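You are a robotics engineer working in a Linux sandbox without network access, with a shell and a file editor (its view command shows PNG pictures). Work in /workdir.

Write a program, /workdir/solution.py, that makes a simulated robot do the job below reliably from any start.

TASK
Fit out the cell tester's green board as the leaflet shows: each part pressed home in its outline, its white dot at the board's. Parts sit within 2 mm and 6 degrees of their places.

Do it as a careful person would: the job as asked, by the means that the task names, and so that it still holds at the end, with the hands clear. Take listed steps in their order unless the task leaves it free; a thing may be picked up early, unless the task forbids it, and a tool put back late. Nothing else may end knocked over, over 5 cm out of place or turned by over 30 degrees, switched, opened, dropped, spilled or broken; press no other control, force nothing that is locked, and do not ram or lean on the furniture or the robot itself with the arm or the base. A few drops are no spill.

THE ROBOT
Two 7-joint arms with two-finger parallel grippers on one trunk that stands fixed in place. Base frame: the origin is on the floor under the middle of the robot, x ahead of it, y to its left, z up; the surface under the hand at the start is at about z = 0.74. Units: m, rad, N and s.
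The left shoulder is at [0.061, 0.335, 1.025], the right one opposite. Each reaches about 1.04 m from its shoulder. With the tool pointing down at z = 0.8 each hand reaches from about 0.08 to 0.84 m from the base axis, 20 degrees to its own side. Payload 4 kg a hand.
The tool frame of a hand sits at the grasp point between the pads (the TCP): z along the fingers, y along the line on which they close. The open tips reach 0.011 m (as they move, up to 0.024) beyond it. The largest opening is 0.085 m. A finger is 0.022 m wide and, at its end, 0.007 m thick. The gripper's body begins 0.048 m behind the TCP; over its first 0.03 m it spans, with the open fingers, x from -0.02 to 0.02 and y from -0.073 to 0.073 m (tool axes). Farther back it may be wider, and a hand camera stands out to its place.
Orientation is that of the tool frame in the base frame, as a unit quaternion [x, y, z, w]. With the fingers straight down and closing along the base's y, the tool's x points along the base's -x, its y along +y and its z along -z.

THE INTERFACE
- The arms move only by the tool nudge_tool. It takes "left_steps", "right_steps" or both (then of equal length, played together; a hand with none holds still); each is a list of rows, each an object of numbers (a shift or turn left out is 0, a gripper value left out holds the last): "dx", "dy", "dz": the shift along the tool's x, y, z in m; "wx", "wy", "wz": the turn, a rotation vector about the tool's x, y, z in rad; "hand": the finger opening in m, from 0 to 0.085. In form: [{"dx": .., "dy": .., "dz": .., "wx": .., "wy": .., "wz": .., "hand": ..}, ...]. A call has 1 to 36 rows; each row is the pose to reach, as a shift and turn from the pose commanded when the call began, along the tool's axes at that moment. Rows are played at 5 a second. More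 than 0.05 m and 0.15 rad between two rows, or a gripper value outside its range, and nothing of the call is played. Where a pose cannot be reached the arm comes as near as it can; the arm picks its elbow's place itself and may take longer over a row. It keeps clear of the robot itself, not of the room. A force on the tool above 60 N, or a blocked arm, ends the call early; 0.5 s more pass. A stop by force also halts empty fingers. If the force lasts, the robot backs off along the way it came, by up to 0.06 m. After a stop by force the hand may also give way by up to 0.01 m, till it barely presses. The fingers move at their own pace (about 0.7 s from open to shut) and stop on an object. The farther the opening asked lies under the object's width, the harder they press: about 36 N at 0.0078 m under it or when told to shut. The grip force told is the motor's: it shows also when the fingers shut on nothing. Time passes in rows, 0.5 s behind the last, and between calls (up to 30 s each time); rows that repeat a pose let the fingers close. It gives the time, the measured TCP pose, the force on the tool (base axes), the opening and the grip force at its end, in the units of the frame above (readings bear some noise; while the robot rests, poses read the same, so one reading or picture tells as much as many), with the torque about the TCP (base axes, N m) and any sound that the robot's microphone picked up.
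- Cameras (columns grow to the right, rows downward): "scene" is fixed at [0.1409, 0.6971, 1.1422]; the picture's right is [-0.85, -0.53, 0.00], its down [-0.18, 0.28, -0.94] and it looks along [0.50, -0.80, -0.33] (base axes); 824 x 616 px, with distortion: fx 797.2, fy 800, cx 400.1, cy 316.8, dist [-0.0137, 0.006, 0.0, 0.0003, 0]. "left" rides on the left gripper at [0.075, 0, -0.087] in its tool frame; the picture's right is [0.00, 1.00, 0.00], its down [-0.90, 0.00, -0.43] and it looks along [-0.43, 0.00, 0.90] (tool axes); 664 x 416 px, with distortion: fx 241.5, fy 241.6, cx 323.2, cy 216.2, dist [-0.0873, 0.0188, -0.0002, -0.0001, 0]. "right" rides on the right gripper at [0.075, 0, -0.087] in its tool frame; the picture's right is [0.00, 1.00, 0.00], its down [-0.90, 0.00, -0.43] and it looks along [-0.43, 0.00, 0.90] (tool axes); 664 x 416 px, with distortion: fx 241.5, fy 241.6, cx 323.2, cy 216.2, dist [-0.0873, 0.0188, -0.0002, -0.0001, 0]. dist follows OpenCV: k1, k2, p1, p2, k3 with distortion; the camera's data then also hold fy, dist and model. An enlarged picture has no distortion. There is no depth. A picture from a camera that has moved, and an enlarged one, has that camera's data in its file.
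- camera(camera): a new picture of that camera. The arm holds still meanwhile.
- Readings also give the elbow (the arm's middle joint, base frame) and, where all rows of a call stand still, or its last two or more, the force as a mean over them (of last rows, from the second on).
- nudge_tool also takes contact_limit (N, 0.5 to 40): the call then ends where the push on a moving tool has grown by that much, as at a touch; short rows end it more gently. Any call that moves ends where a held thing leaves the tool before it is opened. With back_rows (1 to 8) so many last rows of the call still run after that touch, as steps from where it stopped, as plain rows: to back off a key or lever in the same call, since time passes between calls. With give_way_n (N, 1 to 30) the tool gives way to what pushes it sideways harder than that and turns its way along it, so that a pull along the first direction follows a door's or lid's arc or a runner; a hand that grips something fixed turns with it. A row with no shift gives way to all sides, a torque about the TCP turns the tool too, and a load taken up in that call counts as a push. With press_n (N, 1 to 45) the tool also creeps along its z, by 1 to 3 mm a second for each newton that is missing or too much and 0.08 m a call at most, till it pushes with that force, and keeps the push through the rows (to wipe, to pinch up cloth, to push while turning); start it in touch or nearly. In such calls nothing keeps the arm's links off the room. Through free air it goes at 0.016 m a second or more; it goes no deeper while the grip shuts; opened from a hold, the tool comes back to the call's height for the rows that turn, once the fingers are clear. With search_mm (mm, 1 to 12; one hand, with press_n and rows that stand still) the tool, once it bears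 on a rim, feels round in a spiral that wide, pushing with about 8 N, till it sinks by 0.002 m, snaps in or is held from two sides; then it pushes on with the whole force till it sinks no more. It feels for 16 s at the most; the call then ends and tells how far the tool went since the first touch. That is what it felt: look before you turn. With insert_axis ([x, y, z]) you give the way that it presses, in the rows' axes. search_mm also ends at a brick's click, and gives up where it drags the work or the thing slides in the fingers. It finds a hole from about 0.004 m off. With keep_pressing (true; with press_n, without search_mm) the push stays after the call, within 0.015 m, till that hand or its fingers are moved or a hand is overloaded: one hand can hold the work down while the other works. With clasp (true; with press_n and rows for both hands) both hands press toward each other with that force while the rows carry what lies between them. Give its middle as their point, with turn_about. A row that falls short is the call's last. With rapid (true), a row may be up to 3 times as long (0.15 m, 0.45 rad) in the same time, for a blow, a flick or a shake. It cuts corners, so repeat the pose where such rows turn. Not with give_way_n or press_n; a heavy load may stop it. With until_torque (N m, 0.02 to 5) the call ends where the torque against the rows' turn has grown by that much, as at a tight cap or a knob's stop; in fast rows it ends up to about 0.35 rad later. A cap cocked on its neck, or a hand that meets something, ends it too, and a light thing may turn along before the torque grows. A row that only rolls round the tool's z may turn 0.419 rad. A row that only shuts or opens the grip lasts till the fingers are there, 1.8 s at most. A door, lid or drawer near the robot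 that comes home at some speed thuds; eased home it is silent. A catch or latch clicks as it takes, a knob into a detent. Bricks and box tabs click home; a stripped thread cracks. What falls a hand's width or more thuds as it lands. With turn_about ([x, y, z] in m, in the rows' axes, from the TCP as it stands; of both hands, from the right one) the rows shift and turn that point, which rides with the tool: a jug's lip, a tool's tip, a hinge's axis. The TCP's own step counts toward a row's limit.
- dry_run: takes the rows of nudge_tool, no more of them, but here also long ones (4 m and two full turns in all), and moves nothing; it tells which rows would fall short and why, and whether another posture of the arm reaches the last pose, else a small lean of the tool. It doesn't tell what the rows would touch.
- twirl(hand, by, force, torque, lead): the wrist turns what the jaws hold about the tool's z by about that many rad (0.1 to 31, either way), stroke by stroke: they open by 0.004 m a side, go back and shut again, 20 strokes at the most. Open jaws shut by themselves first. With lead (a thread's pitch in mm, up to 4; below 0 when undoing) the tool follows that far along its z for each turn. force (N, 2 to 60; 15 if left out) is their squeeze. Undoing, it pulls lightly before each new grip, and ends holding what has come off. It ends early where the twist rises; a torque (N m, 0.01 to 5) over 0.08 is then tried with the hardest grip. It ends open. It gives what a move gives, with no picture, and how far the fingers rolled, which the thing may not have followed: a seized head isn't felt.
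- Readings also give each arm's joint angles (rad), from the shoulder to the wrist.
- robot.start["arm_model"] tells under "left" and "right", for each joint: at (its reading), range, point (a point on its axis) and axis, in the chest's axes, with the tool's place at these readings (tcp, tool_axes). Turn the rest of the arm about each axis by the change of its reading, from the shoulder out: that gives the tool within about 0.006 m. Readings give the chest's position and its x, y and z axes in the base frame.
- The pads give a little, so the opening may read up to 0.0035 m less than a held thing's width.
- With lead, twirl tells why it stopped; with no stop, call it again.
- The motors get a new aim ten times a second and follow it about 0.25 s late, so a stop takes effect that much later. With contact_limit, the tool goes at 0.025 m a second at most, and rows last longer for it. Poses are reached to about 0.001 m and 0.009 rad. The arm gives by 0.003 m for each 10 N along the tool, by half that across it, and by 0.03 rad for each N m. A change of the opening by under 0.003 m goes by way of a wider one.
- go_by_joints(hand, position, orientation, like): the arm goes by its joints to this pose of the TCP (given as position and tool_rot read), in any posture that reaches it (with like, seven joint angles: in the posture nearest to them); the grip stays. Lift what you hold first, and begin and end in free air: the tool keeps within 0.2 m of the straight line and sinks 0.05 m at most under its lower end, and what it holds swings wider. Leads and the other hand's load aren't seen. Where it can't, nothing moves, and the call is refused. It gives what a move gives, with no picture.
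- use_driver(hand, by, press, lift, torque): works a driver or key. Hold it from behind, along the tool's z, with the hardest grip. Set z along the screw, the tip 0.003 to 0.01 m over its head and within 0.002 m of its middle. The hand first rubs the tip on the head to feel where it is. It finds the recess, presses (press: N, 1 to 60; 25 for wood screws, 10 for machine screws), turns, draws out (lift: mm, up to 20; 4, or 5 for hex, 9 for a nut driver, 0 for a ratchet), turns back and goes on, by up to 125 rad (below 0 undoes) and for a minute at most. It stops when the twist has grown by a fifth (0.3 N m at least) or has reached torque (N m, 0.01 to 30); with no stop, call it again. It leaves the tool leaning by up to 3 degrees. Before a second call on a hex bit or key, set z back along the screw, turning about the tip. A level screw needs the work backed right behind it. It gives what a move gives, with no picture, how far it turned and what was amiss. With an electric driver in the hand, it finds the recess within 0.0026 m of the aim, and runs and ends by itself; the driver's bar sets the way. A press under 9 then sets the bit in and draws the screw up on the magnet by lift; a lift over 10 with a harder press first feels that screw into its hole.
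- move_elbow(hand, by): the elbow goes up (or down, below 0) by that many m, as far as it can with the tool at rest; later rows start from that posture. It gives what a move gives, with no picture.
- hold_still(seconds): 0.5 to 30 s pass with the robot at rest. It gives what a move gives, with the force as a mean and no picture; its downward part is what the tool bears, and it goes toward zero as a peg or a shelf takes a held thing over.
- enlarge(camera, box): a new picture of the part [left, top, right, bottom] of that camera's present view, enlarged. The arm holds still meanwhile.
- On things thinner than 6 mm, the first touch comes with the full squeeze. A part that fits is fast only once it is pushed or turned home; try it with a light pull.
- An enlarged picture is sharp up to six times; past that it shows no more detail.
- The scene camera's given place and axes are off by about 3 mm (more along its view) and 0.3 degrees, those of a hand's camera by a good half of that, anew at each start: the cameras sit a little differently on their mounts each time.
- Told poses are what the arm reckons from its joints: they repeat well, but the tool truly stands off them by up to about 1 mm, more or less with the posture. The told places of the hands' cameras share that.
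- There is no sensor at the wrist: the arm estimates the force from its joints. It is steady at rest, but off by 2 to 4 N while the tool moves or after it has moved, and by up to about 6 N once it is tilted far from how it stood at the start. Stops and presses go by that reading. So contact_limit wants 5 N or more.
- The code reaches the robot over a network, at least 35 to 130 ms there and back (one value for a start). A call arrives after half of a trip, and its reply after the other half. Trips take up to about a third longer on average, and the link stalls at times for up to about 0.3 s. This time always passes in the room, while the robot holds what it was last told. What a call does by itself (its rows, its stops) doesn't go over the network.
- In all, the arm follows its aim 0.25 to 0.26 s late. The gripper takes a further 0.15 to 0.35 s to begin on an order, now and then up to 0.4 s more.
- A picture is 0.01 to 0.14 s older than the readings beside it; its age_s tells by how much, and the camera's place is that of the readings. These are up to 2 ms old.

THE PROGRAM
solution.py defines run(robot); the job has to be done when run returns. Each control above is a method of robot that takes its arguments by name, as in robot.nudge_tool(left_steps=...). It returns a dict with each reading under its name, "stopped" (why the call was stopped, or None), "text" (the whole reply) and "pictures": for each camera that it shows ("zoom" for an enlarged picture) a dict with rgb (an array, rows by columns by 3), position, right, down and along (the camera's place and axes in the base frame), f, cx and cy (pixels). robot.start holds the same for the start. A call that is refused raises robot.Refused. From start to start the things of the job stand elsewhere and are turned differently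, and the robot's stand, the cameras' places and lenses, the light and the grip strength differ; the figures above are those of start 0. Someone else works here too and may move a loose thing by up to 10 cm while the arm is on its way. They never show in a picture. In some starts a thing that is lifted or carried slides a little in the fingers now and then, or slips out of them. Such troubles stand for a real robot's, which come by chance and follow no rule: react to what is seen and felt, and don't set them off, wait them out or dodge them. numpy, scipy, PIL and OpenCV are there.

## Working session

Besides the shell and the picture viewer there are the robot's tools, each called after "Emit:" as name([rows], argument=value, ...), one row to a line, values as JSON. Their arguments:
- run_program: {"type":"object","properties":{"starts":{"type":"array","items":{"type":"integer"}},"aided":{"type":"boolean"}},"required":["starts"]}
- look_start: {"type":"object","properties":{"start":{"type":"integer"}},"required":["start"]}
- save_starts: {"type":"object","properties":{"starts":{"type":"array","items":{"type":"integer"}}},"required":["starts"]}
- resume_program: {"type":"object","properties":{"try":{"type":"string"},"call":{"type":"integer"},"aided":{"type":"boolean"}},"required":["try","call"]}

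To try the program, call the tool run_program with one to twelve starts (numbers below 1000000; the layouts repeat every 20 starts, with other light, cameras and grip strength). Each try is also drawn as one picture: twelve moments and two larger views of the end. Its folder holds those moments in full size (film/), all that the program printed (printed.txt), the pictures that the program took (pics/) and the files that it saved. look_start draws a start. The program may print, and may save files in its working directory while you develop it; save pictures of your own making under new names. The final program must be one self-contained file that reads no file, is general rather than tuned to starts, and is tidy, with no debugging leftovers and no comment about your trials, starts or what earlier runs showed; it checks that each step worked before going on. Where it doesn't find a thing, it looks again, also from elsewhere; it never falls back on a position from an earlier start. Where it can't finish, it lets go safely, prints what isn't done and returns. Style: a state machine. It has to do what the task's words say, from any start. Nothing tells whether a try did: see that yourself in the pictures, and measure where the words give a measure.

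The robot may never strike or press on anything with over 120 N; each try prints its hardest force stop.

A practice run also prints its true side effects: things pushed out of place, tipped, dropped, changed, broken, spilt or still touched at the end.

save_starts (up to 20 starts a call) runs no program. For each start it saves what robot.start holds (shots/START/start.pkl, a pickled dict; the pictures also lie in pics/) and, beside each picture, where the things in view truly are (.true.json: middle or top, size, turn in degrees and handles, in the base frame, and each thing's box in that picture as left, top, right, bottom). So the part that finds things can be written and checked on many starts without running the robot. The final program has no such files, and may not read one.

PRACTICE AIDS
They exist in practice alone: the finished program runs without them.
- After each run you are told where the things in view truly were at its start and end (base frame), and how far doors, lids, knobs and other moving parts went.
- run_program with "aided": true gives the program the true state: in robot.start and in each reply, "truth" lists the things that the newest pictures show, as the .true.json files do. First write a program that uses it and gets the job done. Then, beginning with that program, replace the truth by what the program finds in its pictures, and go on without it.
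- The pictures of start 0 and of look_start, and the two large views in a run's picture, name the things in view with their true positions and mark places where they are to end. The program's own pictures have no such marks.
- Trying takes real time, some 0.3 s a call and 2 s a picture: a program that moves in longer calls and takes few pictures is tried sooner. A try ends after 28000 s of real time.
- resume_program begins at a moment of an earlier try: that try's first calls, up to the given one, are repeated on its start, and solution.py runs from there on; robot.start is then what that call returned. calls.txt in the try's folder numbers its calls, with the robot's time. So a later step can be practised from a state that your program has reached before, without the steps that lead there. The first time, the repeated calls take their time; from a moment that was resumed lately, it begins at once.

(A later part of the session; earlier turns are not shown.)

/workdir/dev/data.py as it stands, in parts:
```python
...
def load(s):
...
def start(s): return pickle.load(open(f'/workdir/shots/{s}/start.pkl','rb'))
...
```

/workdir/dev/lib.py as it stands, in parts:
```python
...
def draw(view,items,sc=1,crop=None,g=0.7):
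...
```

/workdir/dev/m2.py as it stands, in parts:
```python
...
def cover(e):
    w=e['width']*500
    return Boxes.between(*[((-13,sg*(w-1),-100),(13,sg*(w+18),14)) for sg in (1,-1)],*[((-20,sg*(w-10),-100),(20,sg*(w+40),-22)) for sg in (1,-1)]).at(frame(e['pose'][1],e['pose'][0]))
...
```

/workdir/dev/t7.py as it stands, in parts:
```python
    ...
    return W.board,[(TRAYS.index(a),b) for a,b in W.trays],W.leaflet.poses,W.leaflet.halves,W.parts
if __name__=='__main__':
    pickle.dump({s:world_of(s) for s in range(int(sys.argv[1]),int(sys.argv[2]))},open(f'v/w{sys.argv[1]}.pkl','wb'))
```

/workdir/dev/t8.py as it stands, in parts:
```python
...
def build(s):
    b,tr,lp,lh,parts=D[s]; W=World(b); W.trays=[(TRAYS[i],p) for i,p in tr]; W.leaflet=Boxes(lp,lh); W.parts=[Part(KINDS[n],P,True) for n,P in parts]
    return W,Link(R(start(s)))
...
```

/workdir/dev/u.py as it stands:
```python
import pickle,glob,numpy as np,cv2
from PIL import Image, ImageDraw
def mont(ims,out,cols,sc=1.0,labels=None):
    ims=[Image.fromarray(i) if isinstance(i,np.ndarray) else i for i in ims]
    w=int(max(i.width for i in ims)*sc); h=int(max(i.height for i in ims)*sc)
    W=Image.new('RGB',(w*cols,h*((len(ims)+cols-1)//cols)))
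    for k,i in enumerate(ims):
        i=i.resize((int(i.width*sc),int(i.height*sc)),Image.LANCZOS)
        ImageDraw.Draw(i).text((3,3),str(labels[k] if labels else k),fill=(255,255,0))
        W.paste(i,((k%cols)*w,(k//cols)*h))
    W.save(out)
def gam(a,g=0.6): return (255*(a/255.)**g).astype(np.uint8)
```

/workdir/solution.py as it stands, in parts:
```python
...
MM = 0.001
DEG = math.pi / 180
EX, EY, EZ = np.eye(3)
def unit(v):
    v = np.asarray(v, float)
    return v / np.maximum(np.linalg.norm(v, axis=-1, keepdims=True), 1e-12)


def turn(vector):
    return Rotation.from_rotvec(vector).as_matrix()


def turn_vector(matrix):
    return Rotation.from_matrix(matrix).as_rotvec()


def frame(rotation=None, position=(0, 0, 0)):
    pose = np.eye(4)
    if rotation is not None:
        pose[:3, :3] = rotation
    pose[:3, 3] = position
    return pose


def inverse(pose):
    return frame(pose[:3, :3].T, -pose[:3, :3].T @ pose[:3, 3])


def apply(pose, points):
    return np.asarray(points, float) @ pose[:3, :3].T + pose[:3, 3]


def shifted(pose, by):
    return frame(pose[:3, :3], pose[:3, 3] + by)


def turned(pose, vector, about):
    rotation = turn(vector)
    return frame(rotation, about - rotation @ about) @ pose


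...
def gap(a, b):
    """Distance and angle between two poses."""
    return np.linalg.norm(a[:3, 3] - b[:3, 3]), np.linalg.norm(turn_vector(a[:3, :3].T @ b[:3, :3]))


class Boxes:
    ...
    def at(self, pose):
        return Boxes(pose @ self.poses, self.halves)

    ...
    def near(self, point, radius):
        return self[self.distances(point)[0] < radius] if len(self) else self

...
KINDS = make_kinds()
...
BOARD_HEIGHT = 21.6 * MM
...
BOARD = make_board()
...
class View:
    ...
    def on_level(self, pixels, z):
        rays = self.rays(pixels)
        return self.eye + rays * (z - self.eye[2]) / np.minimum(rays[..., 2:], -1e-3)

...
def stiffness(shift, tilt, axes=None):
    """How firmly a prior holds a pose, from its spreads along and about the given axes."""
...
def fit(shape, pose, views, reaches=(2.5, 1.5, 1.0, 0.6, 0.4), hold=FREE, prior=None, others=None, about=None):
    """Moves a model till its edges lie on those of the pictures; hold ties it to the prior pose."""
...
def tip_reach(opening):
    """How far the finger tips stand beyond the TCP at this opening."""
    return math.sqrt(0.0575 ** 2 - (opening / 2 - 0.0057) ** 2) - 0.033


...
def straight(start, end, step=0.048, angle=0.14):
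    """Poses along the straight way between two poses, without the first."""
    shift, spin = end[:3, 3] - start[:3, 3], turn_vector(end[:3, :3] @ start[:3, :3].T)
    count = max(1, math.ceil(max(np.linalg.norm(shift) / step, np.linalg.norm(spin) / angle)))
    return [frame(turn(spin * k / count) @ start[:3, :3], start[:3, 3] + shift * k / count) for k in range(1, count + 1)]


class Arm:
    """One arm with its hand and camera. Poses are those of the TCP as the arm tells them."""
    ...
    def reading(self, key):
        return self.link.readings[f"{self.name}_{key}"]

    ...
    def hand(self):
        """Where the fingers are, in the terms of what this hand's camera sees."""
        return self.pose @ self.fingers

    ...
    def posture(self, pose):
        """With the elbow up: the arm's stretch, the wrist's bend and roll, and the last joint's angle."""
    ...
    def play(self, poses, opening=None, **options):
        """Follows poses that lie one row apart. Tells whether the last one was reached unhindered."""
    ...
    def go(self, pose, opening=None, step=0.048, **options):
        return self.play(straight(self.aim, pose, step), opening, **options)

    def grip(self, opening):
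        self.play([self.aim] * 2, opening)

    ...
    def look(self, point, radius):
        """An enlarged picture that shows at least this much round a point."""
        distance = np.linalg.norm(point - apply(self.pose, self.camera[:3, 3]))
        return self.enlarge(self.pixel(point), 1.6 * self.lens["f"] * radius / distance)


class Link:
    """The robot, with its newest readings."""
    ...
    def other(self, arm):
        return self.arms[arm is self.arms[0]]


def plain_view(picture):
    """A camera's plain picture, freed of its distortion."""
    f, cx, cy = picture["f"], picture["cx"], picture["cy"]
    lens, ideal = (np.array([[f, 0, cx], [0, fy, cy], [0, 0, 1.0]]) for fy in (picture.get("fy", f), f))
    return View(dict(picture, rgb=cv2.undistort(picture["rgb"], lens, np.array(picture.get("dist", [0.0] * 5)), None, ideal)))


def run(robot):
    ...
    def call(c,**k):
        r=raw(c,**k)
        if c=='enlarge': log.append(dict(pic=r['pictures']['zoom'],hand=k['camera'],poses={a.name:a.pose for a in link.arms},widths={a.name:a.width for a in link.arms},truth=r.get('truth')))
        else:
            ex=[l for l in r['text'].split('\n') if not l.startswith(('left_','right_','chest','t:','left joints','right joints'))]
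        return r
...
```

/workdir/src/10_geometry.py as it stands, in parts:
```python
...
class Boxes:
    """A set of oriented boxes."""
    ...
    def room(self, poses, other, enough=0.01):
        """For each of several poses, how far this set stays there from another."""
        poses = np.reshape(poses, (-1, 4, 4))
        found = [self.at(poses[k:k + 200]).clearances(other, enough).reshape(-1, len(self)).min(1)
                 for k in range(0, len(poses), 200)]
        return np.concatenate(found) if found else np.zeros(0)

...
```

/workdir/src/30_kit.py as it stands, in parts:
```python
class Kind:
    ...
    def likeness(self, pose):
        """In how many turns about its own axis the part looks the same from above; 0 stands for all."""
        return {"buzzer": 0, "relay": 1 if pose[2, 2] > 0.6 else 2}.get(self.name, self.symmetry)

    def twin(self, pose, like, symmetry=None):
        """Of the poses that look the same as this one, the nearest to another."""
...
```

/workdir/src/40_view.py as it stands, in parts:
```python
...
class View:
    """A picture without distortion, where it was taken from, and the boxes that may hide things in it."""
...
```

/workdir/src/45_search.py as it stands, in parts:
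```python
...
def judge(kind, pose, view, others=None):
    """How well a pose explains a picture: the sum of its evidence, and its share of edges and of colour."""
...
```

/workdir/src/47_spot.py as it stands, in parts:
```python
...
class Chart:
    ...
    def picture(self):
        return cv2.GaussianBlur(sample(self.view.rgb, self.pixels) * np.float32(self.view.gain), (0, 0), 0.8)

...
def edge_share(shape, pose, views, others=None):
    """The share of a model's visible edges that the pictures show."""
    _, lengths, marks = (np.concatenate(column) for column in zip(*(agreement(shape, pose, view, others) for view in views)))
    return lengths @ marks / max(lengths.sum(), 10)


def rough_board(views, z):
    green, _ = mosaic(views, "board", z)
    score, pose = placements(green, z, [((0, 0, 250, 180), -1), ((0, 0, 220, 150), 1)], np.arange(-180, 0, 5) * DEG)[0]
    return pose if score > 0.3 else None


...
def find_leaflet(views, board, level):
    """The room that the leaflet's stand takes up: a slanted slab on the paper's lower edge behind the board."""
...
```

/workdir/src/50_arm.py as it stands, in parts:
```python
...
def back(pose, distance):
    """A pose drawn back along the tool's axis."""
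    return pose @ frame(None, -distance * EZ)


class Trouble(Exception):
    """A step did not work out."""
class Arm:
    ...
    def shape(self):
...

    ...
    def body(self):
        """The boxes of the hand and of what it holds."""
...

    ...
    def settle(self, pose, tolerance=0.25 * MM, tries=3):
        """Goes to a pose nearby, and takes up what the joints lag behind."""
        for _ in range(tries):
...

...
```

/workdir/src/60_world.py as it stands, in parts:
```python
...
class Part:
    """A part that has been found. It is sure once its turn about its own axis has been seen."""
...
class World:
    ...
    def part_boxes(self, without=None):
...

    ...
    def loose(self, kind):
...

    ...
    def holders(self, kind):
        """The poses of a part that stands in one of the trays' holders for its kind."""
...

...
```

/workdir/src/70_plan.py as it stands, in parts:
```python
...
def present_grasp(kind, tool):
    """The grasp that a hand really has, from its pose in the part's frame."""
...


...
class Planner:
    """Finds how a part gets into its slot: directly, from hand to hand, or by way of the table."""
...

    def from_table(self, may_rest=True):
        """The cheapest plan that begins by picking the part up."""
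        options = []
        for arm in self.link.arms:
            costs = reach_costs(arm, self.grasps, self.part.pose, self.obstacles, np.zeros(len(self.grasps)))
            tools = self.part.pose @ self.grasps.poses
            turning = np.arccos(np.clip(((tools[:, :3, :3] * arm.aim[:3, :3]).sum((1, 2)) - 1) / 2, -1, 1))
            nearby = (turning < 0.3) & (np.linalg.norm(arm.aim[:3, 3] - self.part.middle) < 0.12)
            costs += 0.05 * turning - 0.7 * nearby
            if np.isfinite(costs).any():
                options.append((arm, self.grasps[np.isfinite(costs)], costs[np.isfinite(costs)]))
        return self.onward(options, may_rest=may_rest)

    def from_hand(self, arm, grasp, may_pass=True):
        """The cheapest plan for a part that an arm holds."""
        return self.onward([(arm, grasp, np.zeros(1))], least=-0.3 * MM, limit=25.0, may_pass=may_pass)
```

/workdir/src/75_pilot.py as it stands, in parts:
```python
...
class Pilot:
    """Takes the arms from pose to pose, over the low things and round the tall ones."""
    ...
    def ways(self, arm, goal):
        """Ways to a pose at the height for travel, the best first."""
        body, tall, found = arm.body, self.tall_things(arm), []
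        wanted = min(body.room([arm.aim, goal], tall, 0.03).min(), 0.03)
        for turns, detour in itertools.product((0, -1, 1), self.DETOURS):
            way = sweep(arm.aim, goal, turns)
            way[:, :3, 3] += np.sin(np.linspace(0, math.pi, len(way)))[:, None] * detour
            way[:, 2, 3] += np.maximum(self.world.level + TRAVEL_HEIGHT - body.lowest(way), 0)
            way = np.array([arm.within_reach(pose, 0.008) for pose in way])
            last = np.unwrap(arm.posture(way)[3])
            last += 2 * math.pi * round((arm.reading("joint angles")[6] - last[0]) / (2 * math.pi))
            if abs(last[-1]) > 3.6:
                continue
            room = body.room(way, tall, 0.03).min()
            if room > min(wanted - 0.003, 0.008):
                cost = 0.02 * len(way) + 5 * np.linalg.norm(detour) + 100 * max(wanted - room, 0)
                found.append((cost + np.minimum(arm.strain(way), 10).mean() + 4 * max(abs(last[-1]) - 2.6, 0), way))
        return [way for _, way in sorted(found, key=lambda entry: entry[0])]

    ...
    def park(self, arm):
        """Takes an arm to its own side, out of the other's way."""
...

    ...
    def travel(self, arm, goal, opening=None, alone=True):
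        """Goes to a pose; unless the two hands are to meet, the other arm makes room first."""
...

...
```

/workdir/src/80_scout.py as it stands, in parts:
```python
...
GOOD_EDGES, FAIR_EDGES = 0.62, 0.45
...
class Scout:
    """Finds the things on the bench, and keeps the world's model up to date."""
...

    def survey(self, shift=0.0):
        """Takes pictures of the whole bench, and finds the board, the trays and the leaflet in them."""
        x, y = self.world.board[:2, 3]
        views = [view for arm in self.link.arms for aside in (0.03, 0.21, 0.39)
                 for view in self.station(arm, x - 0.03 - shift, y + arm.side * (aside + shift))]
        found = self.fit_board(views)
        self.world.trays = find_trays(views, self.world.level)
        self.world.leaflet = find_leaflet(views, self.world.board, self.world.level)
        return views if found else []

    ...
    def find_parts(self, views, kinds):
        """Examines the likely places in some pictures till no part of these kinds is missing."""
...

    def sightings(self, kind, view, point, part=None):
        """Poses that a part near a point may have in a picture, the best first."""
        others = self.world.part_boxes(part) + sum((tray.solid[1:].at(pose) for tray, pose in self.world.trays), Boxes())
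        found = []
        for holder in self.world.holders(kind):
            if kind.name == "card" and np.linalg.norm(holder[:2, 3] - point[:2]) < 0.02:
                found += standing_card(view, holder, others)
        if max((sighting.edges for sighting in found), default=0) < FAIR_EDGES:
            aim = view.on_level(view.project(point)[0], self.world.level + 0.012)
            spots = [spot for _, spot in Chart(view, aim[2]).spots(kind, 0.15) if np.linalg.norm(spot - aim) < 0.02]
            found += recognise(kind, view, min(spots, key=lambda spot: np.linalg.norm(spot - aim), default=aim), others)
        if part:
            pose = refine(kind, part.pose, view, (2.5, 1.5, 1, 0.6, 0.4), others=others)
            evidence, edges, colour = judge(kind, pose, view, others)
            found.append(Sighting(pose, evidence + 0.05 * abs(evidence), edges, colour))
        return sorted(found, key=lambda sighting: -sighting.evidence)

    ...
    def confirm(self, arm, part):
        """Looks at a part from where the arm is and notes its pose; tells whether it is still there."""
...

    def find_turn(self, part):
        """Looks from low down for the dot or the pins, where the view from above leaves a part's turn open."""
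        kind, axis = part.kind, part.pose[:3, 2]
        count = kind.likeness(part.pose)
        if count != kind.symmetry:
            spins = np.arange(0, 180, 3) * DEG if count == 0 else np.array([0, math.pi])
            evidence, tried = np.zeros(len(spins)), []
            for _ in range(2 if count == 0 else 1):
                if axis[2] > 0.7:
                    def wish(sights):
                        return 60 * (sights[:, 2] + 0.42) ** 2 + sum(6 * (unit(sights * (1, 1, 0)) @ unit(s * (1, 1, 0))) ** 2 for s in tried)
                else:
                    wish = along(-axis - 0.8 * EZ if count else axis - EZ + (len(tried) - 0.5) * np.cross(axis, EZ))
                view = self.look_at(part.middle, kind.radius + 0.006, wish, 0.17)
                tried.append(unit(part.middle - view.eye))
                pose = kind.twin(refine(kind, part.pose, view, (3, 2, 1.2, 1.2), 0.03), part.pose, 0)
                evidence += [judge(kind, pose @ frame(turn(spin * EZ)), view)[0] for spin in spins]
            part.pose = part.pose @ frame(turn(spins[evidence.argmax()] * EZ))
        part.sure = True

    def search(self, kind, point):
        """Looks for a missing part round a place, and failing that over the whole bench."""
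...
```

```bash
cd /workdir && cat > src/90_job.py <<'E'
# ---------------------------------------------------------------- the job

BENCH_LEVEL = 0.74
HOVER = 0.004
TOUCH = 9.0
PRESS = 22.0


def widest_spare(grasp, pose, obstacles):
    """How much wider than the part the hand may open round it."""
    obstacles = obstacles.near(pose[:3, 3], 0.15)
    wanted = min(grasp.room(pose, obstacles)[0] - 0.3 * MM, 2 * MM)
    return next(spare for spare in (0.014, ROOMY, 0.009, 0.007, TIGHT) if grasp.room(pose, obstacles, spare)[0] > wanted)


class Job:
    """The state machine. Each state does one step, checks it, and gives the state that comes next."""

    MOST_TROUBLES = 6

    def __init__(self, robot):
        self.link = Link(robot)
        board = rough_board([plain_view(robot.start["pictures"]["scene"])], BENCH_LEVEL + BOARD_HEIGHT)
        if board is None:
            board = frame(turn(-EZ * math.pi / 2), (*np.mean(WORKSPACE, 1), BENCH_LEVEL + BOARD_HEIGHT))
        self.world = World(board)
        self.world.leaflet = find_leaflet([], board, BENCH_LEVEL)
        self.pilot = Pilot(self.link, self.world)
        self.scout = Scout(self.link, self.world, self.pilot)
        self.slot = self.part = self.plan = self.seat = None

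    @property
    def arm(self):
        return self.plan.arm

    def planner(self):
        return Planner(self.world, self.link, self.part, self.slot)

    def run(self):
        state = self.survey
        while state:
            try:
                state = state()
            except (Trouble, self.link.robot.Refused) as trouble:
                state = self.after(trouble)

    def after(self, trouble):
        """The state that follows a step that did not work out."""
        print("Trouble:", trouble)
        if self.slot is None:
            return None
        self.slot.troubles += 1
        return self.recover if self.slot.troubles <= self.MOST_TROUBLES + 2 else None

    def survey(self):
        views = self.scout.survey() or self.scout.survey(0.06)
        if not views:
            raise Trouble("the green board was not found")
        card = KINDS["card"]
        self.world.parts += [Part(card, holder) for holder in self.world.holders(card)]
        self.scout.find_parts(views, KINDS.values())
        return self.choose

    def choose(self):
        """Takes up the leaflet's next place, and a part for it."""
        self.slot = next((slot for slot in self.world.slots if not slot.done and slot.troubles < self.MOST_TROUBLES), None)
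        if self.slot is None:
            return self.finish
        if self.slot.part:
            return self.verify
        if not self.world.loose(self.slot.kind):
            self.scout.search(self.slot.kind, self.part.middle if self.part else self.world.board[:3, 3])
        parts = sorted(self.world.loose(self.slot.kind), key=lambda part: -part.middle[1])
        if not parts:
            self.slot.troubles += 2
            raise Trouble(f"no {self.slot.kind.name} was found")
        self.part = parts[self.slot.troubles // 2 % len(parts)]
        return self.approach

    def approach(self):
        """Brings a hand before the part, and sees that it lies as the plan has it."""
        part = self.part
        for _ in range(4):
            if not part.sure:
                self.scout.find_turn(part)
            self.plan, planned = self.planner().from_table(), part.pose
            if not self.arm:
                raise Trouble(f"there is no way to take the {part.kind.name}")
            grasp = self.plan.grasp
            self.pilot.travel(self.arm, back(planned @ grasp.poses[0], STANDOFF), grasp.widths[0] + 0.014)
            if not self.scout.confirm(self.arm, part):
                self.world.parts.remove(part)
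                return self.choose
            shift, angle = gap(planned, part.pose)
            if part.sure and shift < 0.008 and angle < 0.15 and grasp.room(part.pose, self.world.obstacles(part))[0] > LEAST_ROOM:
                return self.pick
        raise Trouble(f"the {part.kind.name} is seen differently each time")

    def take(self, arm, grasp, pose, spare):
        """Closes a hand on a part that has this pose; where that fails, the hand draws back."""
        tool, width = pose @ grasp.poses[0], grasp.widths[0]
        arm.play([*straight(arm.aim, back(tool, STANDOFF)), *straight(back(tool, STANDOFF), back(tool, 0.03))], width + spare)
        arm.go(tool, step=0.005, contact_limit=TOUCH)
        short = (inverse(arm.pose) @ tool)[:3, 3]
        if np.linalg.norm(short) < 0.002:
            arm.grip(0.0)
            if -0.004 < arm.width - width < 0.002 and arm.width > 0.001:
                arm.load, arm.held = self.part, frame(None, short * (1, 0, 1)) @ inverse(grasp.poses[0])
                return
            arm.grip(width + spare)
        arm.go(back(tool, STANDOFF))
        raise Trouble(f"the {self.part.kind.name} was not gripped")

    def pick(self):
        arm, part, grasp = self.arm, self.part, self.plan.grasp
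        self.take(arm, grasp, part.pose, widest_spare(grasp, part.pose, self.world.obstacles(part)))
        self.world.parts.remove(part)
        way_out = part.pose[:3, 2] if part.kind.name == "card" and part.pose[2, 2] > 0.9 else EZ
        arm.go(shifted(arm.aim, 0.012 * way_out), step=0.004)
        arm.go(shifted(arm.aim, 0.04 * EZ), step=0.02)
        return self.inspect

    def measure_hold(self, arm):
        """Sees how the part sits in a hand, and gives the picture."""
        kind, prior = self.part.kind, arm.pose @ arm.held
        middle = apply(prior, kind.middle)
        view = arm.look(middle, kind.radius + 0.005)
        hold = stiffness((0.003, 0.0005, 0.003), (0.02, 0.15, 0.02), arm.pose[:3, :3])
        x, y, z = arm.pose[:3, :3].T
        across = np.cross(y, unit(middle - view.eye))
        for slides, tilts in (((0,), (0,)), ((-3, 0, 3), (-0.15, 0, 0.15)), ((-9, -6, -3, 0, 3, 6, 9), np.arange(-0.75, 0.8, 0.15))):
            starts = [shifted(turned(prior, tilt * y, middle), slide * MM * across) for slide in slides for tilt in tilts]
            fits = [fit(kind.shape, start, [view], (2, 1.4, 1, 0.6, 0.4), hold, about=middle) for start in starts]
            best = max((Sighting(pose, *judge(kind, pose, view)) for pose in fits), key=lambda sighting: sighting.evidence)
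            if best.edges > GOOD_EDGES:
                break
        if best.edges < FAIR_EDGES or arm.width < 0.001:
            raise Trouble(f"the {kind.name} is not seen in the hand")
        arm.held = inverse(arm.pose) @ (kind.twin(best.pose, prior, 0) if kind.grips[0][0] is None else best.pose)
        return view

    def inspect(self):
        """Decides where the part goes next, from how it sits in the hand."""
        arm = self.arm
        self.measure_hold(arm)
        plan = self.planner().from_hand(arm, present_grasp(self.part.kind, inverse(arm.held)))
        if not plan.arm:
            raise Trouble(f"the {self.part.kind.name} sits badly in the hand")
        self.plan = plan
        return {Seating: self.align, Handover: self.hand_over, Resting: self.set_down}[type(plan.way)]

    def hand_over(self):
        giver, taker, kind = self.arm, self.link.other(self.arm), self.part.kind
        grasp = self.plan.way.grasp
        self.pilot.travel(giver, self.plan.way.pose @ inverse(giver.held))
        self.measure_hold(giver)
        pose = giver.pose @ giver.held
        self.pilot.travel(taker, back(pose @ grasp.poses[0], STANDOFF), grasp.widths[0] + ROOMY, alone=False)
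        taker.go(back(pose @ grasp.poses[0], 0.03))
        middle = apply(pose, kind.middle)
        view = taker.look(middle, kind.radius + 0.008)
        starts = [shifted(pose, view.pose[:3, :2] @ step * MM) for step in itertools.product((-2.5, 0, 2.5), repeat=2)]
        fits = [fit(kind.shape, start, [view], (2, 1.4, 1, 0.6, 0.4), stiffness(0.0015, 0.01), pose, about=middle) for start in starts]
        best = max((Sighting(fitted, *judge(kind, fitted, view)) for fitted in fits), key=lambda sighting: sighting.evidence)
        self.take(taker, grasp, best.pose if best.edges > FAIR_EDGES else pose, ROOMY)
        giver.load = None
        giver.grip(self.plan.grasp.widths[0] + TIGHT)
        giver.go(back(giver.aim, STANDOFF + 0.02), step=0.02)
        self.plan = self.plan._replace(arm=taker, grasp=grasp)
        return self.inspect

    def let_go(self, arm, pose):
        """Opens a hand round a part that has this pose, and lifts it clear."""
        part, grasp = arm.load, present_grasp(arm.load.kind, inverse(arm.held))
        arm.grip(grasp.widths[0] + widest_spare(grasp, pose, self.world.obstacles()))
        arm.load, part.pose = None, pose
        self.world.parts.append(part)
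        arm.go(shifted(arm.aim, 0.025 * EZ), step=0.008)

    def set_down(self):
        arm, pose = self.arm, self.plan.way.pose
        self.pilot.travel(arm, shifted(pose, 0.012 * EZ) @ inverse(arm.held))
        arm.go(shifted(arm.aim, -0.014 * EZ), step=0.001, contact_limit=6.0)
        self.let_go(arm, pose)
        return self.approach

    def align(self):
        """Holds the part just over its socket, judging both in the same pictures."""
        arm, slot = self.arm, self.slot
        spin = inverse(self.world.board @ slot.local) @ self.plan.way.seat
        above = frame(None, (slot.lead_in + HOVER) * EZ)
        self.seat = self.plan.way.seat
        self.pilot.travel(arm, shifted(self.seat @ above, 0.003 * EZ) @ inverse(arm.held))
        for _ in range(4):
            views = [self.measure_hold(arm), arm.look(self.seat[:3, 3], 0.06)]
            self.seat = self.scout.board_seen(arm, views) @ slot.local @ spin
            goal = self.seat @ above @ inverse(arm.held)
            shift, angle = gap(arm.pose @ arm.held, self.seat @ above)
            arm.go(goal, step=0.005)
            arm.settle(goal)
            if shift < 0.0015 and angle < 0.02:
                return self.press
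        raise Trouble(f"the {slot.kind.name} does not come to rest over its socket")

    def press(self):
        arm = self.arm
        goal = self.seat @ inverse(arm.held)
        arm.go(shifted(arm.aim, goal[:3, 3] - arm.pose[:3, 3] - 0.002 * EZ), step=0.002, contact_limit=TOUCH)
        arm.play([arm.aim] * 6, press_n=PRESS, insert_axis=list(arm.aim[:3, :3].T @ -EZ))
        pose = arm.pose @ arm.held
        self.part.seated, self.slot.part = True, self.part
        self.let_go(arm, self.seat)
        return self.verify

    def verify(self):
        arm, part = self.arm, self.slot.part
        arm.go(shifted(arm.aim, 0.025 * EZ))
        views = [arm.look(part.middle, radius) for radius in (part.kind.radius + 0.005, 0.06)]
        board = self.scout.board_seen(arm, views)
        seat = board @ inverse(self.world.board) @ part.pose
        self.seen = inverse(seat) @ fit(part.kind.shape, seat, views[:1], (2, 1.4, 1, 0.6, 0.4), stiffness((0.0005, 0.0005, 0.005), 0.05))
        self.slot.done = True
        return self.choose

    def recover(self):
        for arm in self.link.arms:
            if arm.load:
                return None
        return self.choose

    def finish(self):
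        for arm in self.link.arms:
            self.pilot.park(arm)


def run(robot):
    Job(robot).run()
E
python3 - <<'E'
p='/workdir/src/80_scout.py'; s=open(p).read()
s=s.replace('''    def survey(self, shift''','''    def board_seen(self, arm, views):
        """The board's pose as an arm has it just now, from close pictures."""
        others = self.world.part_boxes() + arm.body.at(arm.pose)[len(arm.shape):]
        hold, prior = stiffness(0.003, 0.01), self.world.board
        middle = views[-1].on_level(np.array(views[-1].rgb.shape[1::-1]) / 2, prior[2, 3])
        for steps in ([(0, 0)], itertools.product((-4, 0, 4), repeat=2)):
            fits = [fit(BOARD, shifted(prior, np.array([*step, 0]) * MM), views, (3, 2, 1.4, 1, 0.6, 0.4), hold, prior, others, middle)
                    for step in steps]
            share, k = max((edge_share(BOARD, pose, views, others), k) for k, pose in enumerate(fits))
            if share > FAIR_EDGES:
                return fits[k]
        raise Trouble("the board is not where it was")

    def survey(self, shift''')
open(p,'w').write(s)
E
cat > dev/harness.py <<'E'


# ================= dev harness =================
import pickle as _pk, time as _tm, traceback as _tb
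_F=open('log.txt','w',buffering=1); _V=[]; _S={'job':None,'t':0,'n':0,'state':''}
def _log(*a): print(f"{_S['t']:6.1f} #{_S['n']}",*a,file=_F)
def _f(v,k=1,d=1): return '['+' '.join(f'{x*k:.{d}f}' for x in np.ravel(v))+']'
def _rel(P): return _f(P[:3,3],1e3)+_f(turn_vector(P[:3,:3]),1/DEG)
_call=Link.call
def _lcall(self,c,**k):
    r=_call(self,c,**k); _S['t']=r.get('t',_S['t']); _S['n']+=1
    if r.get('truth'): _S['truth']=r['truth']
    if c!='enlarge':
        ex=[l for l in r['text'].split('\n') if l and not l.startswith(('left_','right_','chest','t:','left joints','right joints'))]
        opt={a:b for a,b in k.items() if not a.endswith('_steps') and a!='insert_axis'}
        a=[x for x in self.arms if x.name+'_steps' in k or k.get('hand')==x.name][0]
        if opt or ex or r.get('stopped') or _S['state'] in('pick','press','push'):
            _log('   ',c[:5],a.name[0],opt,'pos',_f(a.pose[:3,3],1e3),'F',_f(a.force),'w',f'{a.width*1e3:.1f}',r.get('stopped') or '',' | '.join(ex)[:300])
        if a.reading('elbow')[2]<1.0: _log('    low elbow',a.name,a.reading('elbow'))
    return r
Link.call=_lcall
_would=Arm.would_reach
def _w(self,poses):
    r=_would(self,poses); _S['n']+=1
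    if not r: _log('    dry-run short',self.name,_f(poses[-1][:3,3],1e3),_f(self.posture(poses[-1]),1,2),self.reading('joint angles'))
    return r
Arm.would_reach=_w
_look=Arm.look
def _lk(self,point,radius):
    v=_look(self,point,radius); v.n=len(_V)
    _V.append(dict(pose=v.pose,f=v.f,centre=v.centre,jpg=cv2.imencode('.jpg',v.rgb[...,::-1],[1,97,cv2.IMWRITE_JPEG_SAMPLING_FACTOR,cv2.IMWRITE_JPEG_SAMPLING_FACTOR_444])[1],cover=(v.cover.poses,v.cover.halves),gain=v.gain,arm=self.name,tool=self.pose,width=self.width,state=_S['state'],t=_S['t'],call=_S['n'],point=point,items=[],truth=_S.get('truth')))
    _S['view']=v
    return v
Arm.look=_lk
def _item(view,name,pose): _V[view.n]['items'].append((name,pose))
def _wrap(cls,name,after):
    fn=getattr(cls,name)
    @functools.wraps(fn)
    def w(self,*a,**k):
        t=_tm.process_time(); r=fn(self,*a,**k); after(self,r,_tm.process_time()-t,*a,**k); return r
    setattr(cls,name,w)
def _tilt(P): return f'tilt {math.degrees(math.acos(np.clip(P[2,2],-1,1))):.0f}'
def _a_sight(self,r,dt,kind,view,point,part=None):
    b=r[0]; _item(view,kind.name,b.pose); _log(f'    v{view.n} sight {kind.name} ev {b.evidence:.0f} e {b.edges:.2f} c {b.colour:.2f} at',_f(apply(b.pose,kind.middle),1e3),_tilt(b.pose),f'{dt:.1f}s')
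_wrap(Scout,'sightings',_a_sight)
def _a_board(self,r,dt,arm,views):
    for v in views: _item(v,'board',r)
    _log(f'    v{views[-1].n} board',_rel(inverse(self.world.board)@r),f'{edge_share(BOARD,r,views,self.world.part_boxes()+arm.body.at(arm.pose)[len(arm.shape):]):.2f}')
_wrap(Scout,'board_seen',_a_board)
def _a_turn(self,r,dt,part):
    if part.kind.likeness(part.pose)!=part.kind.symmetry: _item(_S['view'],part.kind.name,part.pose); _log(f'    v{_S["view"].n} turn',_f(part.pose[:3,0],1,2))
_wrap(Scout,'find_turn',_a_turn)
_wrap(Scout,'survey',lambda s,r,dt,*a:_log('    board',_rel(s.world.board),'trays',len(s.world.trays),'cal',[a.calibrated for a in s.link.arms],f'{dt:.0f}s'))
_mh=Job.measure_hold
def _m(self,arm):
    old=arm.held
    try: v=_mh(self,arm)
    except Trouble: _item(_S['view'],self.part.kind.name,arm.pose@old); _log(f'    v{_S["view"].n} hold failed'); raise
    P=arm.pose@arm.held; _item(v,self.part.kind.name,P); m=self.part.kind.middle
    _log(f'    v{v.n} hold d',_f(apply(arm.held,m)-apply(old,m),1e3),_f(turn_vector(arm.held[:3,:3]@old[:3,:3].T),1/DEG),'e %.2f c %.2f'%judge(self.part.kind,P,v)[1:]); return v
Job.measure_hold=_m
def _gd(g):
    T=g.poses[0]; ax='x' if abs(T[0,1])>0.9 else 'y' if abs(T[1,1])>0.9 else 'r'
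    return f'{ax}{np.degrees(np.arccos(np.clip(-T[2,2],-1,1))):.0f}@'+_f(apply(T,(0,0,tip_reach(g.widths[0]))),1e3,0)
def _a_plan(self,p,dt,*a,**k):
    _log('    plan',f'{p.arm.name[0]} {type(p.way).__name__} {p.cost:.1f} {_gd(p.grasp)}'+(' > '+_gd(p.way.grasp) if isinstance(p.way,Handover) else '') if p.arm else 'none',f'{dt:.1f}s')
_wrap(Planner,'from_table',_a_plan); _wrap(Planner,'from_hand',_a_plan)
def _state(name):
    fn=getattr(Job,name)
    @functools.wraps(fn)
    def w(self):
        _S['state']=name; _S['job']=self
        if name!='choose': _log(name.upper(),self.slot.kind.name+str(self.world.slots.index(self.slot)) if self.slot else '')
        try: r=fn(self)
        except Exception as e: _log('!!!',type(e).__name__,e); raise
        if name=='verify': _item(_S['view'],'board',self.world.board); _log('    seen',_rel(self.seen))
        if name=='choose' and self.slot and self.world.slots.index(self.slot)>=_STOP: return self.finish
        return r
    setattr(Job,name,w)
for _n in ('survey','choose','approach','pick','inspect','hand_over','set_down','align','press','verify','recover','finish','push','check'):
    if hasattr(Job,_n): _state(_n)
_lg=Job.let_go
def _l(self,arm,pose):
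    _log('    release at',_rel(inverse(pose)@arm.pose@arm.held),'F',_f(arm.force)); _lg(self,arm,pose)
Job.let_go=_l
_STOP=99
_run=run
def run(robot):
    try: _run(robot)
    except Exception: _log(_tb.format_exc()); print('CRASH',_tb.format_exc()[-300:])
    _pk.dump(_V,open('views.pkl','wb'))
    j=_S['job']; print('done',sum(s.done for s in j.world.slots),'t',_S['t'])
E
cat > dev/build.sh <<'E'
#!/bin/bash
# build.sh [final | python statements appended after the harness]
cd /workdir
if [ "$1" = final ]; then cat src/*.py > solution.py; else { cat src/*.py dev/harness.py; echo "$1"; } > solution.py; fi
python3 -c "import ast;ast.parse(open('/workdir/solution.py').read())" && wc -l solution.py
E
chmod +x dev/build.sh; dev/build.sh "_STOP=4"; cd /tmp && python3 -c "
import sys; sys.path.insert(0,'/workdir'); import solution"; python3 -m pyflakes /workdir/solution.py 2>&1 | head
```

```text
2159 solution.py
python3.13: No module named pyflakes
```

Emit:
run_program(starts=[9,0], aided=true)

```text
start 9: the program ran to its end; ended at 174 s after 123 calls; force stops 0; side effects: ct radio is still touched; picture: runs/010_start9/film.png
truly, at the start (base frame, m): processor module middle [0.703, 0.259, 0.747], turned -120.0 degrees; relay middle [0.468, 0.25, 0.757], turned 179.0 degrees; charger card middle [0.614, 0.224, 0.763], turned -92.0 degrees; charger card middle [0.561, 0.364, 0.763], turned -92.0 degrees; terminal plug middle [0.44, 0.307, 0.746], turned 115.0 degrees; fuse middle [0.465, 0.198, 0.748], turned -123.0 degrees; buzzer middle [0.641, 0.455, 0.748], turned 53.0 degrees; display module middle [0.424, -0.133, 0.746], turned -9.0 degrees; radio module middle [0.599, -0.368, 0.746], turned 85.0 degrees; relay middle [0.536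, -0.339, 0.757], turned 91.0 degrees; charger card middle [0.56, -0.174, 0.763], turned -90.0 degrees; charger card middle [0.56, -0.248, 0.763], turned -90.0 degrees; terminal plug middle [0.694, -0.229, 0.746], turned 129.0 degrees; knurled knob middle [0.453, -0.007, 0.748], turned 39.0 degrees; second module board middle [0.56, -0.24, 0.747], turned -90.0 degrees; green main board middle [0.6, 0.03, 0.759], turned -90.0 degrees
truly, at the end (base frame, m): processor module middle [0.594, 0.092, 0.77], turned -90.0 degrees; relay middle [0.468, 0.25, 0.757], turned 179.0 degrees; charger card middle [0.614, 0.224, 0.763], turned -92.0 degrees; charger card middle [0.561, 0.364, 0.763], turned -92.0 degrees; terminal plug middle [0.44, 0.307, 0.746], turned 115.0 degrees; fuse middle [0.465, 0.198, 0.748], turned -123.0 degrees; buzzer middle [0.641, 0.455, 0.748], turned 53.0 degrees; display module middle [0.424, -0.133, 0.746], turned -9.0 degrees; radio module middle [0.599, -0.367, 0.798], turned 85.0 degrees; relay middle [0.536, -0.339, 0.757], turned 91.0 degrees; charger card middle [0.56, -0.174, 0.763], turned -90.0 degrees; charger card middle [0.56, -0.248, 0.763], turned -90.0 degrees; terminal plug middle [0.694, -0.229, 0.746], turned 129.0 degrees; knurled knob middle [0.453, -0.007, 0.748], turned 39.0 degrees; yellow lead middle [0.677, -0.432, 0.742]; second module board middle [0.56, -0.24, 0.747], turned -90.0 degrees
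Trouble: the right arm finds no way
done 1 t 173.6

start 0: the program ran to its end; ended at 163 s after 96 calls; force stops 0; side effects: ct processor is still touched; picture: runs/010_start0/film.png
truly, at the start (base frame, m): processor module middle [0.499, 0.014, 0.747], turned 107.0 degrees; relay middle [0.569, 0.118, 0.757], turned -147.0 degrees; charger card middle [0.718, 0.11, 0.763], turned -92.0 degrees; charger card middle [0.665, 0.25, 0.763], turned -92.0 degrees; terminal plug middle [0.543, -0.129, 0.746], turned -38.0 degrees; fuse middle [0.64, 0.345, 0.743], turned 25.0 degrees; buzzer middle [0.557, -0.018, 0.748], turned 26.0 degrees; display module middle [0.7, -0.326, 0.752], turned 108.0 degrees; radio module middle [0.578, -0.197, 0.746], turned 25.0 degrees; relay middle [0.738, -0.473, 0.748], turned -176.0 degrees; charger card middle [0.66, -0.274, 0.763], turned -90.0 degrees; charger card middle [0.66, -0.348, 0.763], turned -90.0 degrees; terminal plug middle [0.594, -0.388, 0.756], turned -129.0 degrees; knurled knob middle [0.635, -0.504, 0.748], turned 164.0 degrees; first module board middle [0.663, 0.184, 0.747], turned -92.0 degrees; second module board middle [0.66, -0.34, 0.747], turned -90.0 degrees
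truly, at the end (base frame, m): processor module middle [0.694, -0.009, 0.784], turned -90.0 degrees; relay middle [0.569, 0.118, 0.757], turned -147.0 degrees; charger card middle [0.718, 0.11, 0.763], turned -92.0 degrees; charger card middle [0.665, 0.25, 0.763], turned -92.0 degrees; terminal plug middle [0.543, -0.129, 0.746], turned -38.0 degrees; fuse middle [0.64, 0.345, 0.743], turned 25.0 degrees; buzzer middle [0.557, -0.018, 0.748], turned 26.0 degrees; display module middle [0.7, -0.326, 0.752], turned 108.0 degrees; radio module middle [0.578, -0.197, 0.746], turned 25.0 degrees; relay middle [0.738, -0.473, 0.748], turned -176.0 degrees; charger card middle [0.66, -0.274, 0.763], turned -90.0 degrees; charger card middle [0.66, -0.348, 0.763], turned -90.0 degrees; terminal plug middle [0.594, -0.388, 0.756], turned -129.0 degrees; knurled knob middle [0.635, -0.504, 0.748], turned 164.0 degrees; green main board middle [0.7, -0.07, 0.759], turned -90.0 degrees; first module board middle [0.663, 0.184, 0.747], turned -92.0 degrees
Trouble: the board is not where it was
done 0 t 162.7
```

```bash
cd /workdir && cut -c1-260 runs/010_start9/log.txt; echo; cut -c1-260 runs/010_start0/log.txt
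```

```text
   0.0 #0 SURVEY 
  28.0 #28     board [600.2 30.8 761.5][0.2 -0.6 -90.1] trays 2 cal [np.True_, np.True_] 17s
  58.8 #31     v14 sight fuse ev 97 e 0.24 c 1.00 at [794.6 -407.4 751.9] tilt 50 0.8s
  61.7 #34     v15 sight fuse ev 86 e 0.30 c 0.93 at [781.4 -408.2 742.1] tilt 84 0.5s
  65.4 #37     v16 sight fuse ev 109 e 0.29 c 1.00 at [782.2 -403.8 754.7] tilt 88 0.5s
  68.6 #40     v17 sight radio ev 499 e 0.91 c 1.00 at [600.0 -367.4 744.7] tilt 1 1.7s
  71.5 #42     v18 sight relay ev 167 e 0.95 c 0.84 at [536.4 -338.8 754.9] tilt 2 1.1s
  75.1 #45     v19 sight plug ev 270 e 0.93 c 0.98 at [695.0 -229.0 745.7] tilt 89 1.1s
  79.3 #48     v20 sight display ev 684 e 0.86 c 0.86 at [425.4 -132.1 747.0] tilt 1 2.3s
  84.0 #51     v21 sight knob ev 162 e 0.90 c 1.00 at [453.6 -6.8 748.6] tilt 1 0.9s
  91.4 #56     v22 sight relay ev 170 e 0.94 c 0.86 at [469.0 251.6 754.2] tilt 1 0.7s
  94.8 #59     v23 sight processor ev 920 e 0.83 c 0.97 at [703.5 259.9 746.7] tilt 1 3.0s
 100.8 #62     v24 sight plug ev 254 e 0.85 c 1.00 at [440.7 307.8 745.1] tilt 91 0.8s
 104.5 #65     v25 sight buzzer ev 138 e 0.99 c 0.94 at [641.2 456.2 748.5] tilt 2 1.5s
 109.7 #68     v26 sight fuse ev 101 e 0.33 c 0.95 at [794.5 -457.0 752.1] tilt 55 1.0s
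 113.1 #71     v27 sight fuse ev 106 e 0.36 c 0.92 at [786.7 -456.4 753.9] tilt 87 1.2s
 117.4 #74     v28 sight fuse ev 110 e 0.36 c 0.94 at [786.3 -453.5 752.1] tilt 92 1.7s
 122.3 #77     v29 sight fuse ev 77 e 0.94 c 0.45 at [465.7 198.4 745.9] tilt 90 0.7s
 122.3 #77 APPROACH processor0
 122.3 #77     plan l Seating 0.5 x0@[0 0 -2] 0.1s
 126.8 #80     v30 sight processor ev 898 e 0.79 c 0.95 at [702.4 258.8 746.9] tilt 1 2.4s
 126.8 #80 PICK processor0
 130.2 #81     nudge l {} pos [702.8 259.4 796.2] F [-0.4 -1.3 0.7] w 66.5  
 132.0 #82     nudge l {'contact_limit': 9.0} pos [702.2 259.1 764.9] F [-1.9 1.3 1.2] w 66.5  
 134.1 #83     nudge l {} pos [702.4 259.0 765.0] F [-0.7 0.9 0.9] w 52.0  
 135.4 #84     nudge l {} pos [703.0 259.1 778.0] F [-0.9 -1.0 -2.3] w 52.0  
 136.6 #85     nudge l {} pos [702.1 258.4 817.2] F [-0.8 -1.1 -0.2] w 52.0  
 136.6 #85 INSPECT processor0
 136.6 #86     v31 hold d [-0.2 1.3 -0.4] [0.2 -0.1 0.0] e 0.83 c 0.90
 136.6 #86     plan l Seating 2.9 x0@[-1 0 -2] 0.0s
 136.6 #86 ALIGN processor0
 139.6 #89     v32 hold d [-0.8 0.7 -0.1] [-0.1 -0.1 -0.0] e 0.80 c 0.79
 139.6 #90     v33 board [2.1 -1.2 1.1][-0.4 0.2 0.1] 0.79
 143.4 #95     v34 hold d [-0.3 -0.3 -0.0] [0.1 -0.0 -0.0] e 0.82 c 0.80
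 143.4 #96     v35 board [2.0 -1.2 1.0][-0.4 0.3 0.1] 0.82
 147.3 #100 PRESS processor0
 149.2 #101     nudge l {'contact_limit': 9.0} pos [593.9 92.0 793.2] F [-0.7 0.5 1.2] w 52.0 stopped in row 6 (left hand): the force on the tool changed by as much as was asked; the commanded pose now lies on the row's line, as far along as the tool got stopp
 151.0 #102     nudge l {'press_n': 22.0} pos [593.8 92.1 787.9] F [-8.4 0.3 22.2] w 52.0  heard: snap
 151.0 #102     release at [0.5 -0.2 -1.0][0.1 -0.3 -0.0] F [-8.4 0.3 22.2]
 153.0 #103     nudge l {} pos [593.8 92.2 788.0] F [-0.2 -1.9 0.3] w 66.8  
 154.4 #104     nudge l {} pos [594.5 92.9 799.7] F [-0.3 -2.1 -0.9] w 66.8  
 154.4 #104 VERIFY processor0
 155.1 #107     v37 board [2.1 -1.1 1.0][-0.4 0.3 0.1] 0.84
 155.1 #107     seen [-1.2 -0.2 -1.3][-4.8 -4.2 3.1]
 155.1 #107 APPROACH radio1
 155.1 #107     plan r Seating 1.3 x0@[0 0 1] 0.1s
 160.8 #110     v38 sight radio ev 496 e 0.86 c 0.98 at [600.7 -368.4 746.1] tilt 1 1.5s
 160.8 #110 PICK radio1
 163.3 #111     nudge r {} pos [600.7 -368.7 801.1] F [-1.3 -0.8 -0.8] w 44.4  
 165.1 #112     nudge r {'contact_limit': 9.0} pos [600.5 -369.0 771.2] F [-1.2 -0.6 -0.4] w 44.4  
 166.6 #113     nudge r {} pos [600.7 -369.1 772.6] F [-1.9 -1.1 2.5] w 26.9  
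 168.0 #114     nudge r {} pos [601.6 -368.9 783.1] F [-0.8 -0.7 -0.5] w 26.9  
 169.2 #115     nudge r {} pos [600.8 -367.8 823.5] F [-1.1 0.2 -2.7] w 26.9  
 169.2 #115 INSPECT radio1
 169.2 #116     v39 hold d [0.3 -0.3 -0.6] [-8.9 0.4 1.2] e 0.76 c 0.72
 169.2 #116     plan r Seating 2.4 x9@[-0 0 1] 0.0s
 169.2 #116 ALIGN radio1
 173.6 #119     dry-run short right [593.9 35.0 806.7] [0.68 1.32 -0.14 2.46] [0.415, 0.925, 0.915, 1.491, -0.785, 1.112, 0.569]
 173.6 #120     dry-run short right [593.9 35.0 806.7] [0.68 1.32 -0.14 2.46] [0.415, 0.925, 0.915, 1.491, -0.785, 1.112, 0.569]
 173.6 #121     dry-run short right [593.9 35.0 806.7] [0.68 1.32 -0.14 2.46] [0.415, 0.925, 0.915, 1.491, -0.785, 1.112, 0.569]
 173.6 #122     dry-run short right [593.9 35.0 806.7] [0.68 1.32 -0.14 2.46] [0.415, 0.925, 0.915, 1.491, -0.785, 1.112, 0.569]
 173.6 #123     dry-run short right [593.9 35.0 806.7] [0.68 1.32 -0.14 2.46] [0.415, 0.925, 0.915, 1.491, -0.785, 1.112, 0.569]
 173.6 #123 !!! Trouble the right arm finds no way
 173.6 #123 RECOVER radio1

   0.0 #0 SURVEY 
  28.2 #28     board [700.1 -69.4 762.2][0.1 0.3 -90.0] trays 2 cal [np.True_, np.True_] 17s
  59.0 #31     v14 sight fuse ev 82 e 0.22 c 0.97 at [892.1 -509.7 753.8] tilt 76 0.8s
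  63.0 #34     v15 sight fuse ev 112 e 0.28 c 1.00 at [893.8 -502.4 755.1] tilt 89 0.8s
  69.2 #37     v16 sight fuse ev 104 e 0.28 c 1.00 at [889.3 -515.6 753.8] tilt 86 0.5s
  72.5 #40     v17 sight knob ev 166 e 0.94 c 1.00 at [636.1 -505.1 748.3] tilt 0 0.9s
  75.6 #43     v18 sight relay ev 244 e 0.88 c 1.00 at [738.2 -475.1 747.3] tilt 90 1.4s
  79.5 #46     v19 sight plug ev 192 e 0.92 c 0.96 at [595.2 -388.8 755.1] tilt 2 1.0s
  83.2 #49     v20 sight radio ev 477 e 0.88 c 1.00 at [578.4 -197.9 743.1] tilt 7 1.8s
  86.0 #51     v21 sight plug ev 223 e 0.83 c 0.99 at [544.1 -130.4 745.5] tilt 90 0.7s
  92.4 #56     v22 sight buzzer ev 69 e 0.98 c 0.44 at [557.4 -18.9 747.9] tilt 2 1.4s
  94.9 #58     v23 sight processor ev 945 e 0.87 c 0.98 at [499.6 13.5 746.5] tilt 0 3.3s
 106.7 #63     v24 sight relay ev 169 e 0.96 c 0.85 at [568.9 117.9 754.6] tilt 0 0.7s
 109.9 #66     v25 sight display ev -55 e 0.26 c 0.47 at [425.3 218.8 751.9] tilt 92 1.7s
 115.8 #69     v26 sight fuse ev 101 e 0.35 c 0.96 at [890.7 -559.1 756.5] tilt 46 1.0s
 120.8 #72     v27 sight fuse ev 120 e 0.40 c 0.93 at [894.6 -553.8 752.5] tilt 91 1.1s
 126.9 #75     v28 sight fuse ev 109 e 0.42 c 0.95 at [881.1 -542.4 756.2] tilt 97 1.1s
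 130.8 #78     v29 sight display ev 604 e 0.88 c 0.79 at [699.9 -325.8 753.0] tilt 2 2.0s
 135.7 #81     v30 sight fuse ev 223 e 0.82 c 0.98 at [639.7 344.9 741.4] tilt 87 1.2s
 135.7 #81 APPROACH processor0
 135.7 #81     plan l Seating 1.0 x15@[0 1 0] 0.1s
 146.4 #86     v31 sight processor ev 940 e 0.88 c 0.95 at [499.6 13.0 747.0] tilt 1 2.1s
 146.4 #86 PICK processor0
 149.5 #87     nudge l {} pos [512.6 17.2 796.7] F [2.5 -0.3 0.5] w 66.4  
 151.3 #88     nudge l {'contact_limit': 9.0} pos [503.4 14.4 766.9] F [2.9 -0.3 1.6] w 66.4  
 153.2 #89     nudge l {} pos [504.3 14.5 767.4] F [0.6 0.8 1.3] w 52.0  
 154.6 #90     nudge l {} pos [504.1 14.6 778.9] F [1.7 0.7 0.2] w 52.0  
 155.7 #91     nudge l {} pos [504.1 14.4 819.6] F [2.3 -0.6 1.4] w 52.0  
 155.7 #91 INSPECT processor0
 155.7 #92     v32 hold d [0.4 -1.2 1.5] [-0.2 -0.5 0.0] e 0.83 c 0.92
 155.7 #92     plan l Seating 3.2 x16@[1 1 1] 0.0s
 155.7 #92 ALIGN processor0
 162.7 #95     v33 hold d [-3.2 1.8 1.3] [0.1 -0.6 0.0] e 0.82 c 0.96
 162.7 #96 !!! Trouble the board is not where it was
 162.7 #96 RECOVER processor0
```

```bash
cd /workdir && cat > dev/show.py <<'E'
"""show.py run view-numbers [-n no overlay] [-c cols] [-s scale] -> v/s.png"""
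from lib import *
def views(run):
    d=sorted(glob.glob(f'/workdir/runs/*{run}'))[-1] if not run[0].isdigit() or '_' not in run else f'/workdir/runs/{run}'
    out=[]
    for e in pickle.load(open(d+'/views.pkl','rb')):
        P=e['pose']; v=View(dict(right=P[:3,0],down=P[:3,1],along=P[:3,2],position=P[:3,3],f=e['f'],cx=e['centre'][0],cy=e['centre'][1],rgb=cv2.imdecode(e['jpg'],1)[...,::-1].copy()),None,Boxes(*e['cover']),e['gain'])
        v.e=e; out.append(v)
    return out
def opt(k,d): return type(d)(sys.argv[sys.argv.index(k)+1]) if k in sys.argv else d
if __name__=='__main__':
    ims=[]; a=[x for i,x in enumerate(sys.argv[1:],1) if not x.startswith('-') and sys.argv[i-1] not in('-c','-s')]
    for run,ns in zip(a[::2],a[1::2]):
        V=views(run)
        for n in map(int,ns.split(',')):
            v=V[n]; im=draw(v,[] if '-n' in sys.argv else [(BOARD if k=='board' else KINDS[k].shape,P) for k,P in v.e['items']],opt('-s',1.0))
            cv2.putText(im,f'{run[-8:]} v{n} {v.e["state"]}',(4,14),0,0.45,(255,255,0),1); ims.append(im)
    c=min(opt('-c',2),len(ims)); ims+=[ims[0]*0]*(-len(ims)%c); h,w=ims[0].shape[:2]
    cv2.imwrite('/workdir/v/s.png',np.vstack([np.hstack([cv2.resize(i,(w,h)) for i in ims[k:k+c]]) for k in range(0,len(ims),c)])[...,::-1])
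E
python3 dev/show.py 010_start9 38,39,34,35 010_start0 33,34
```

```text
(no output)
```

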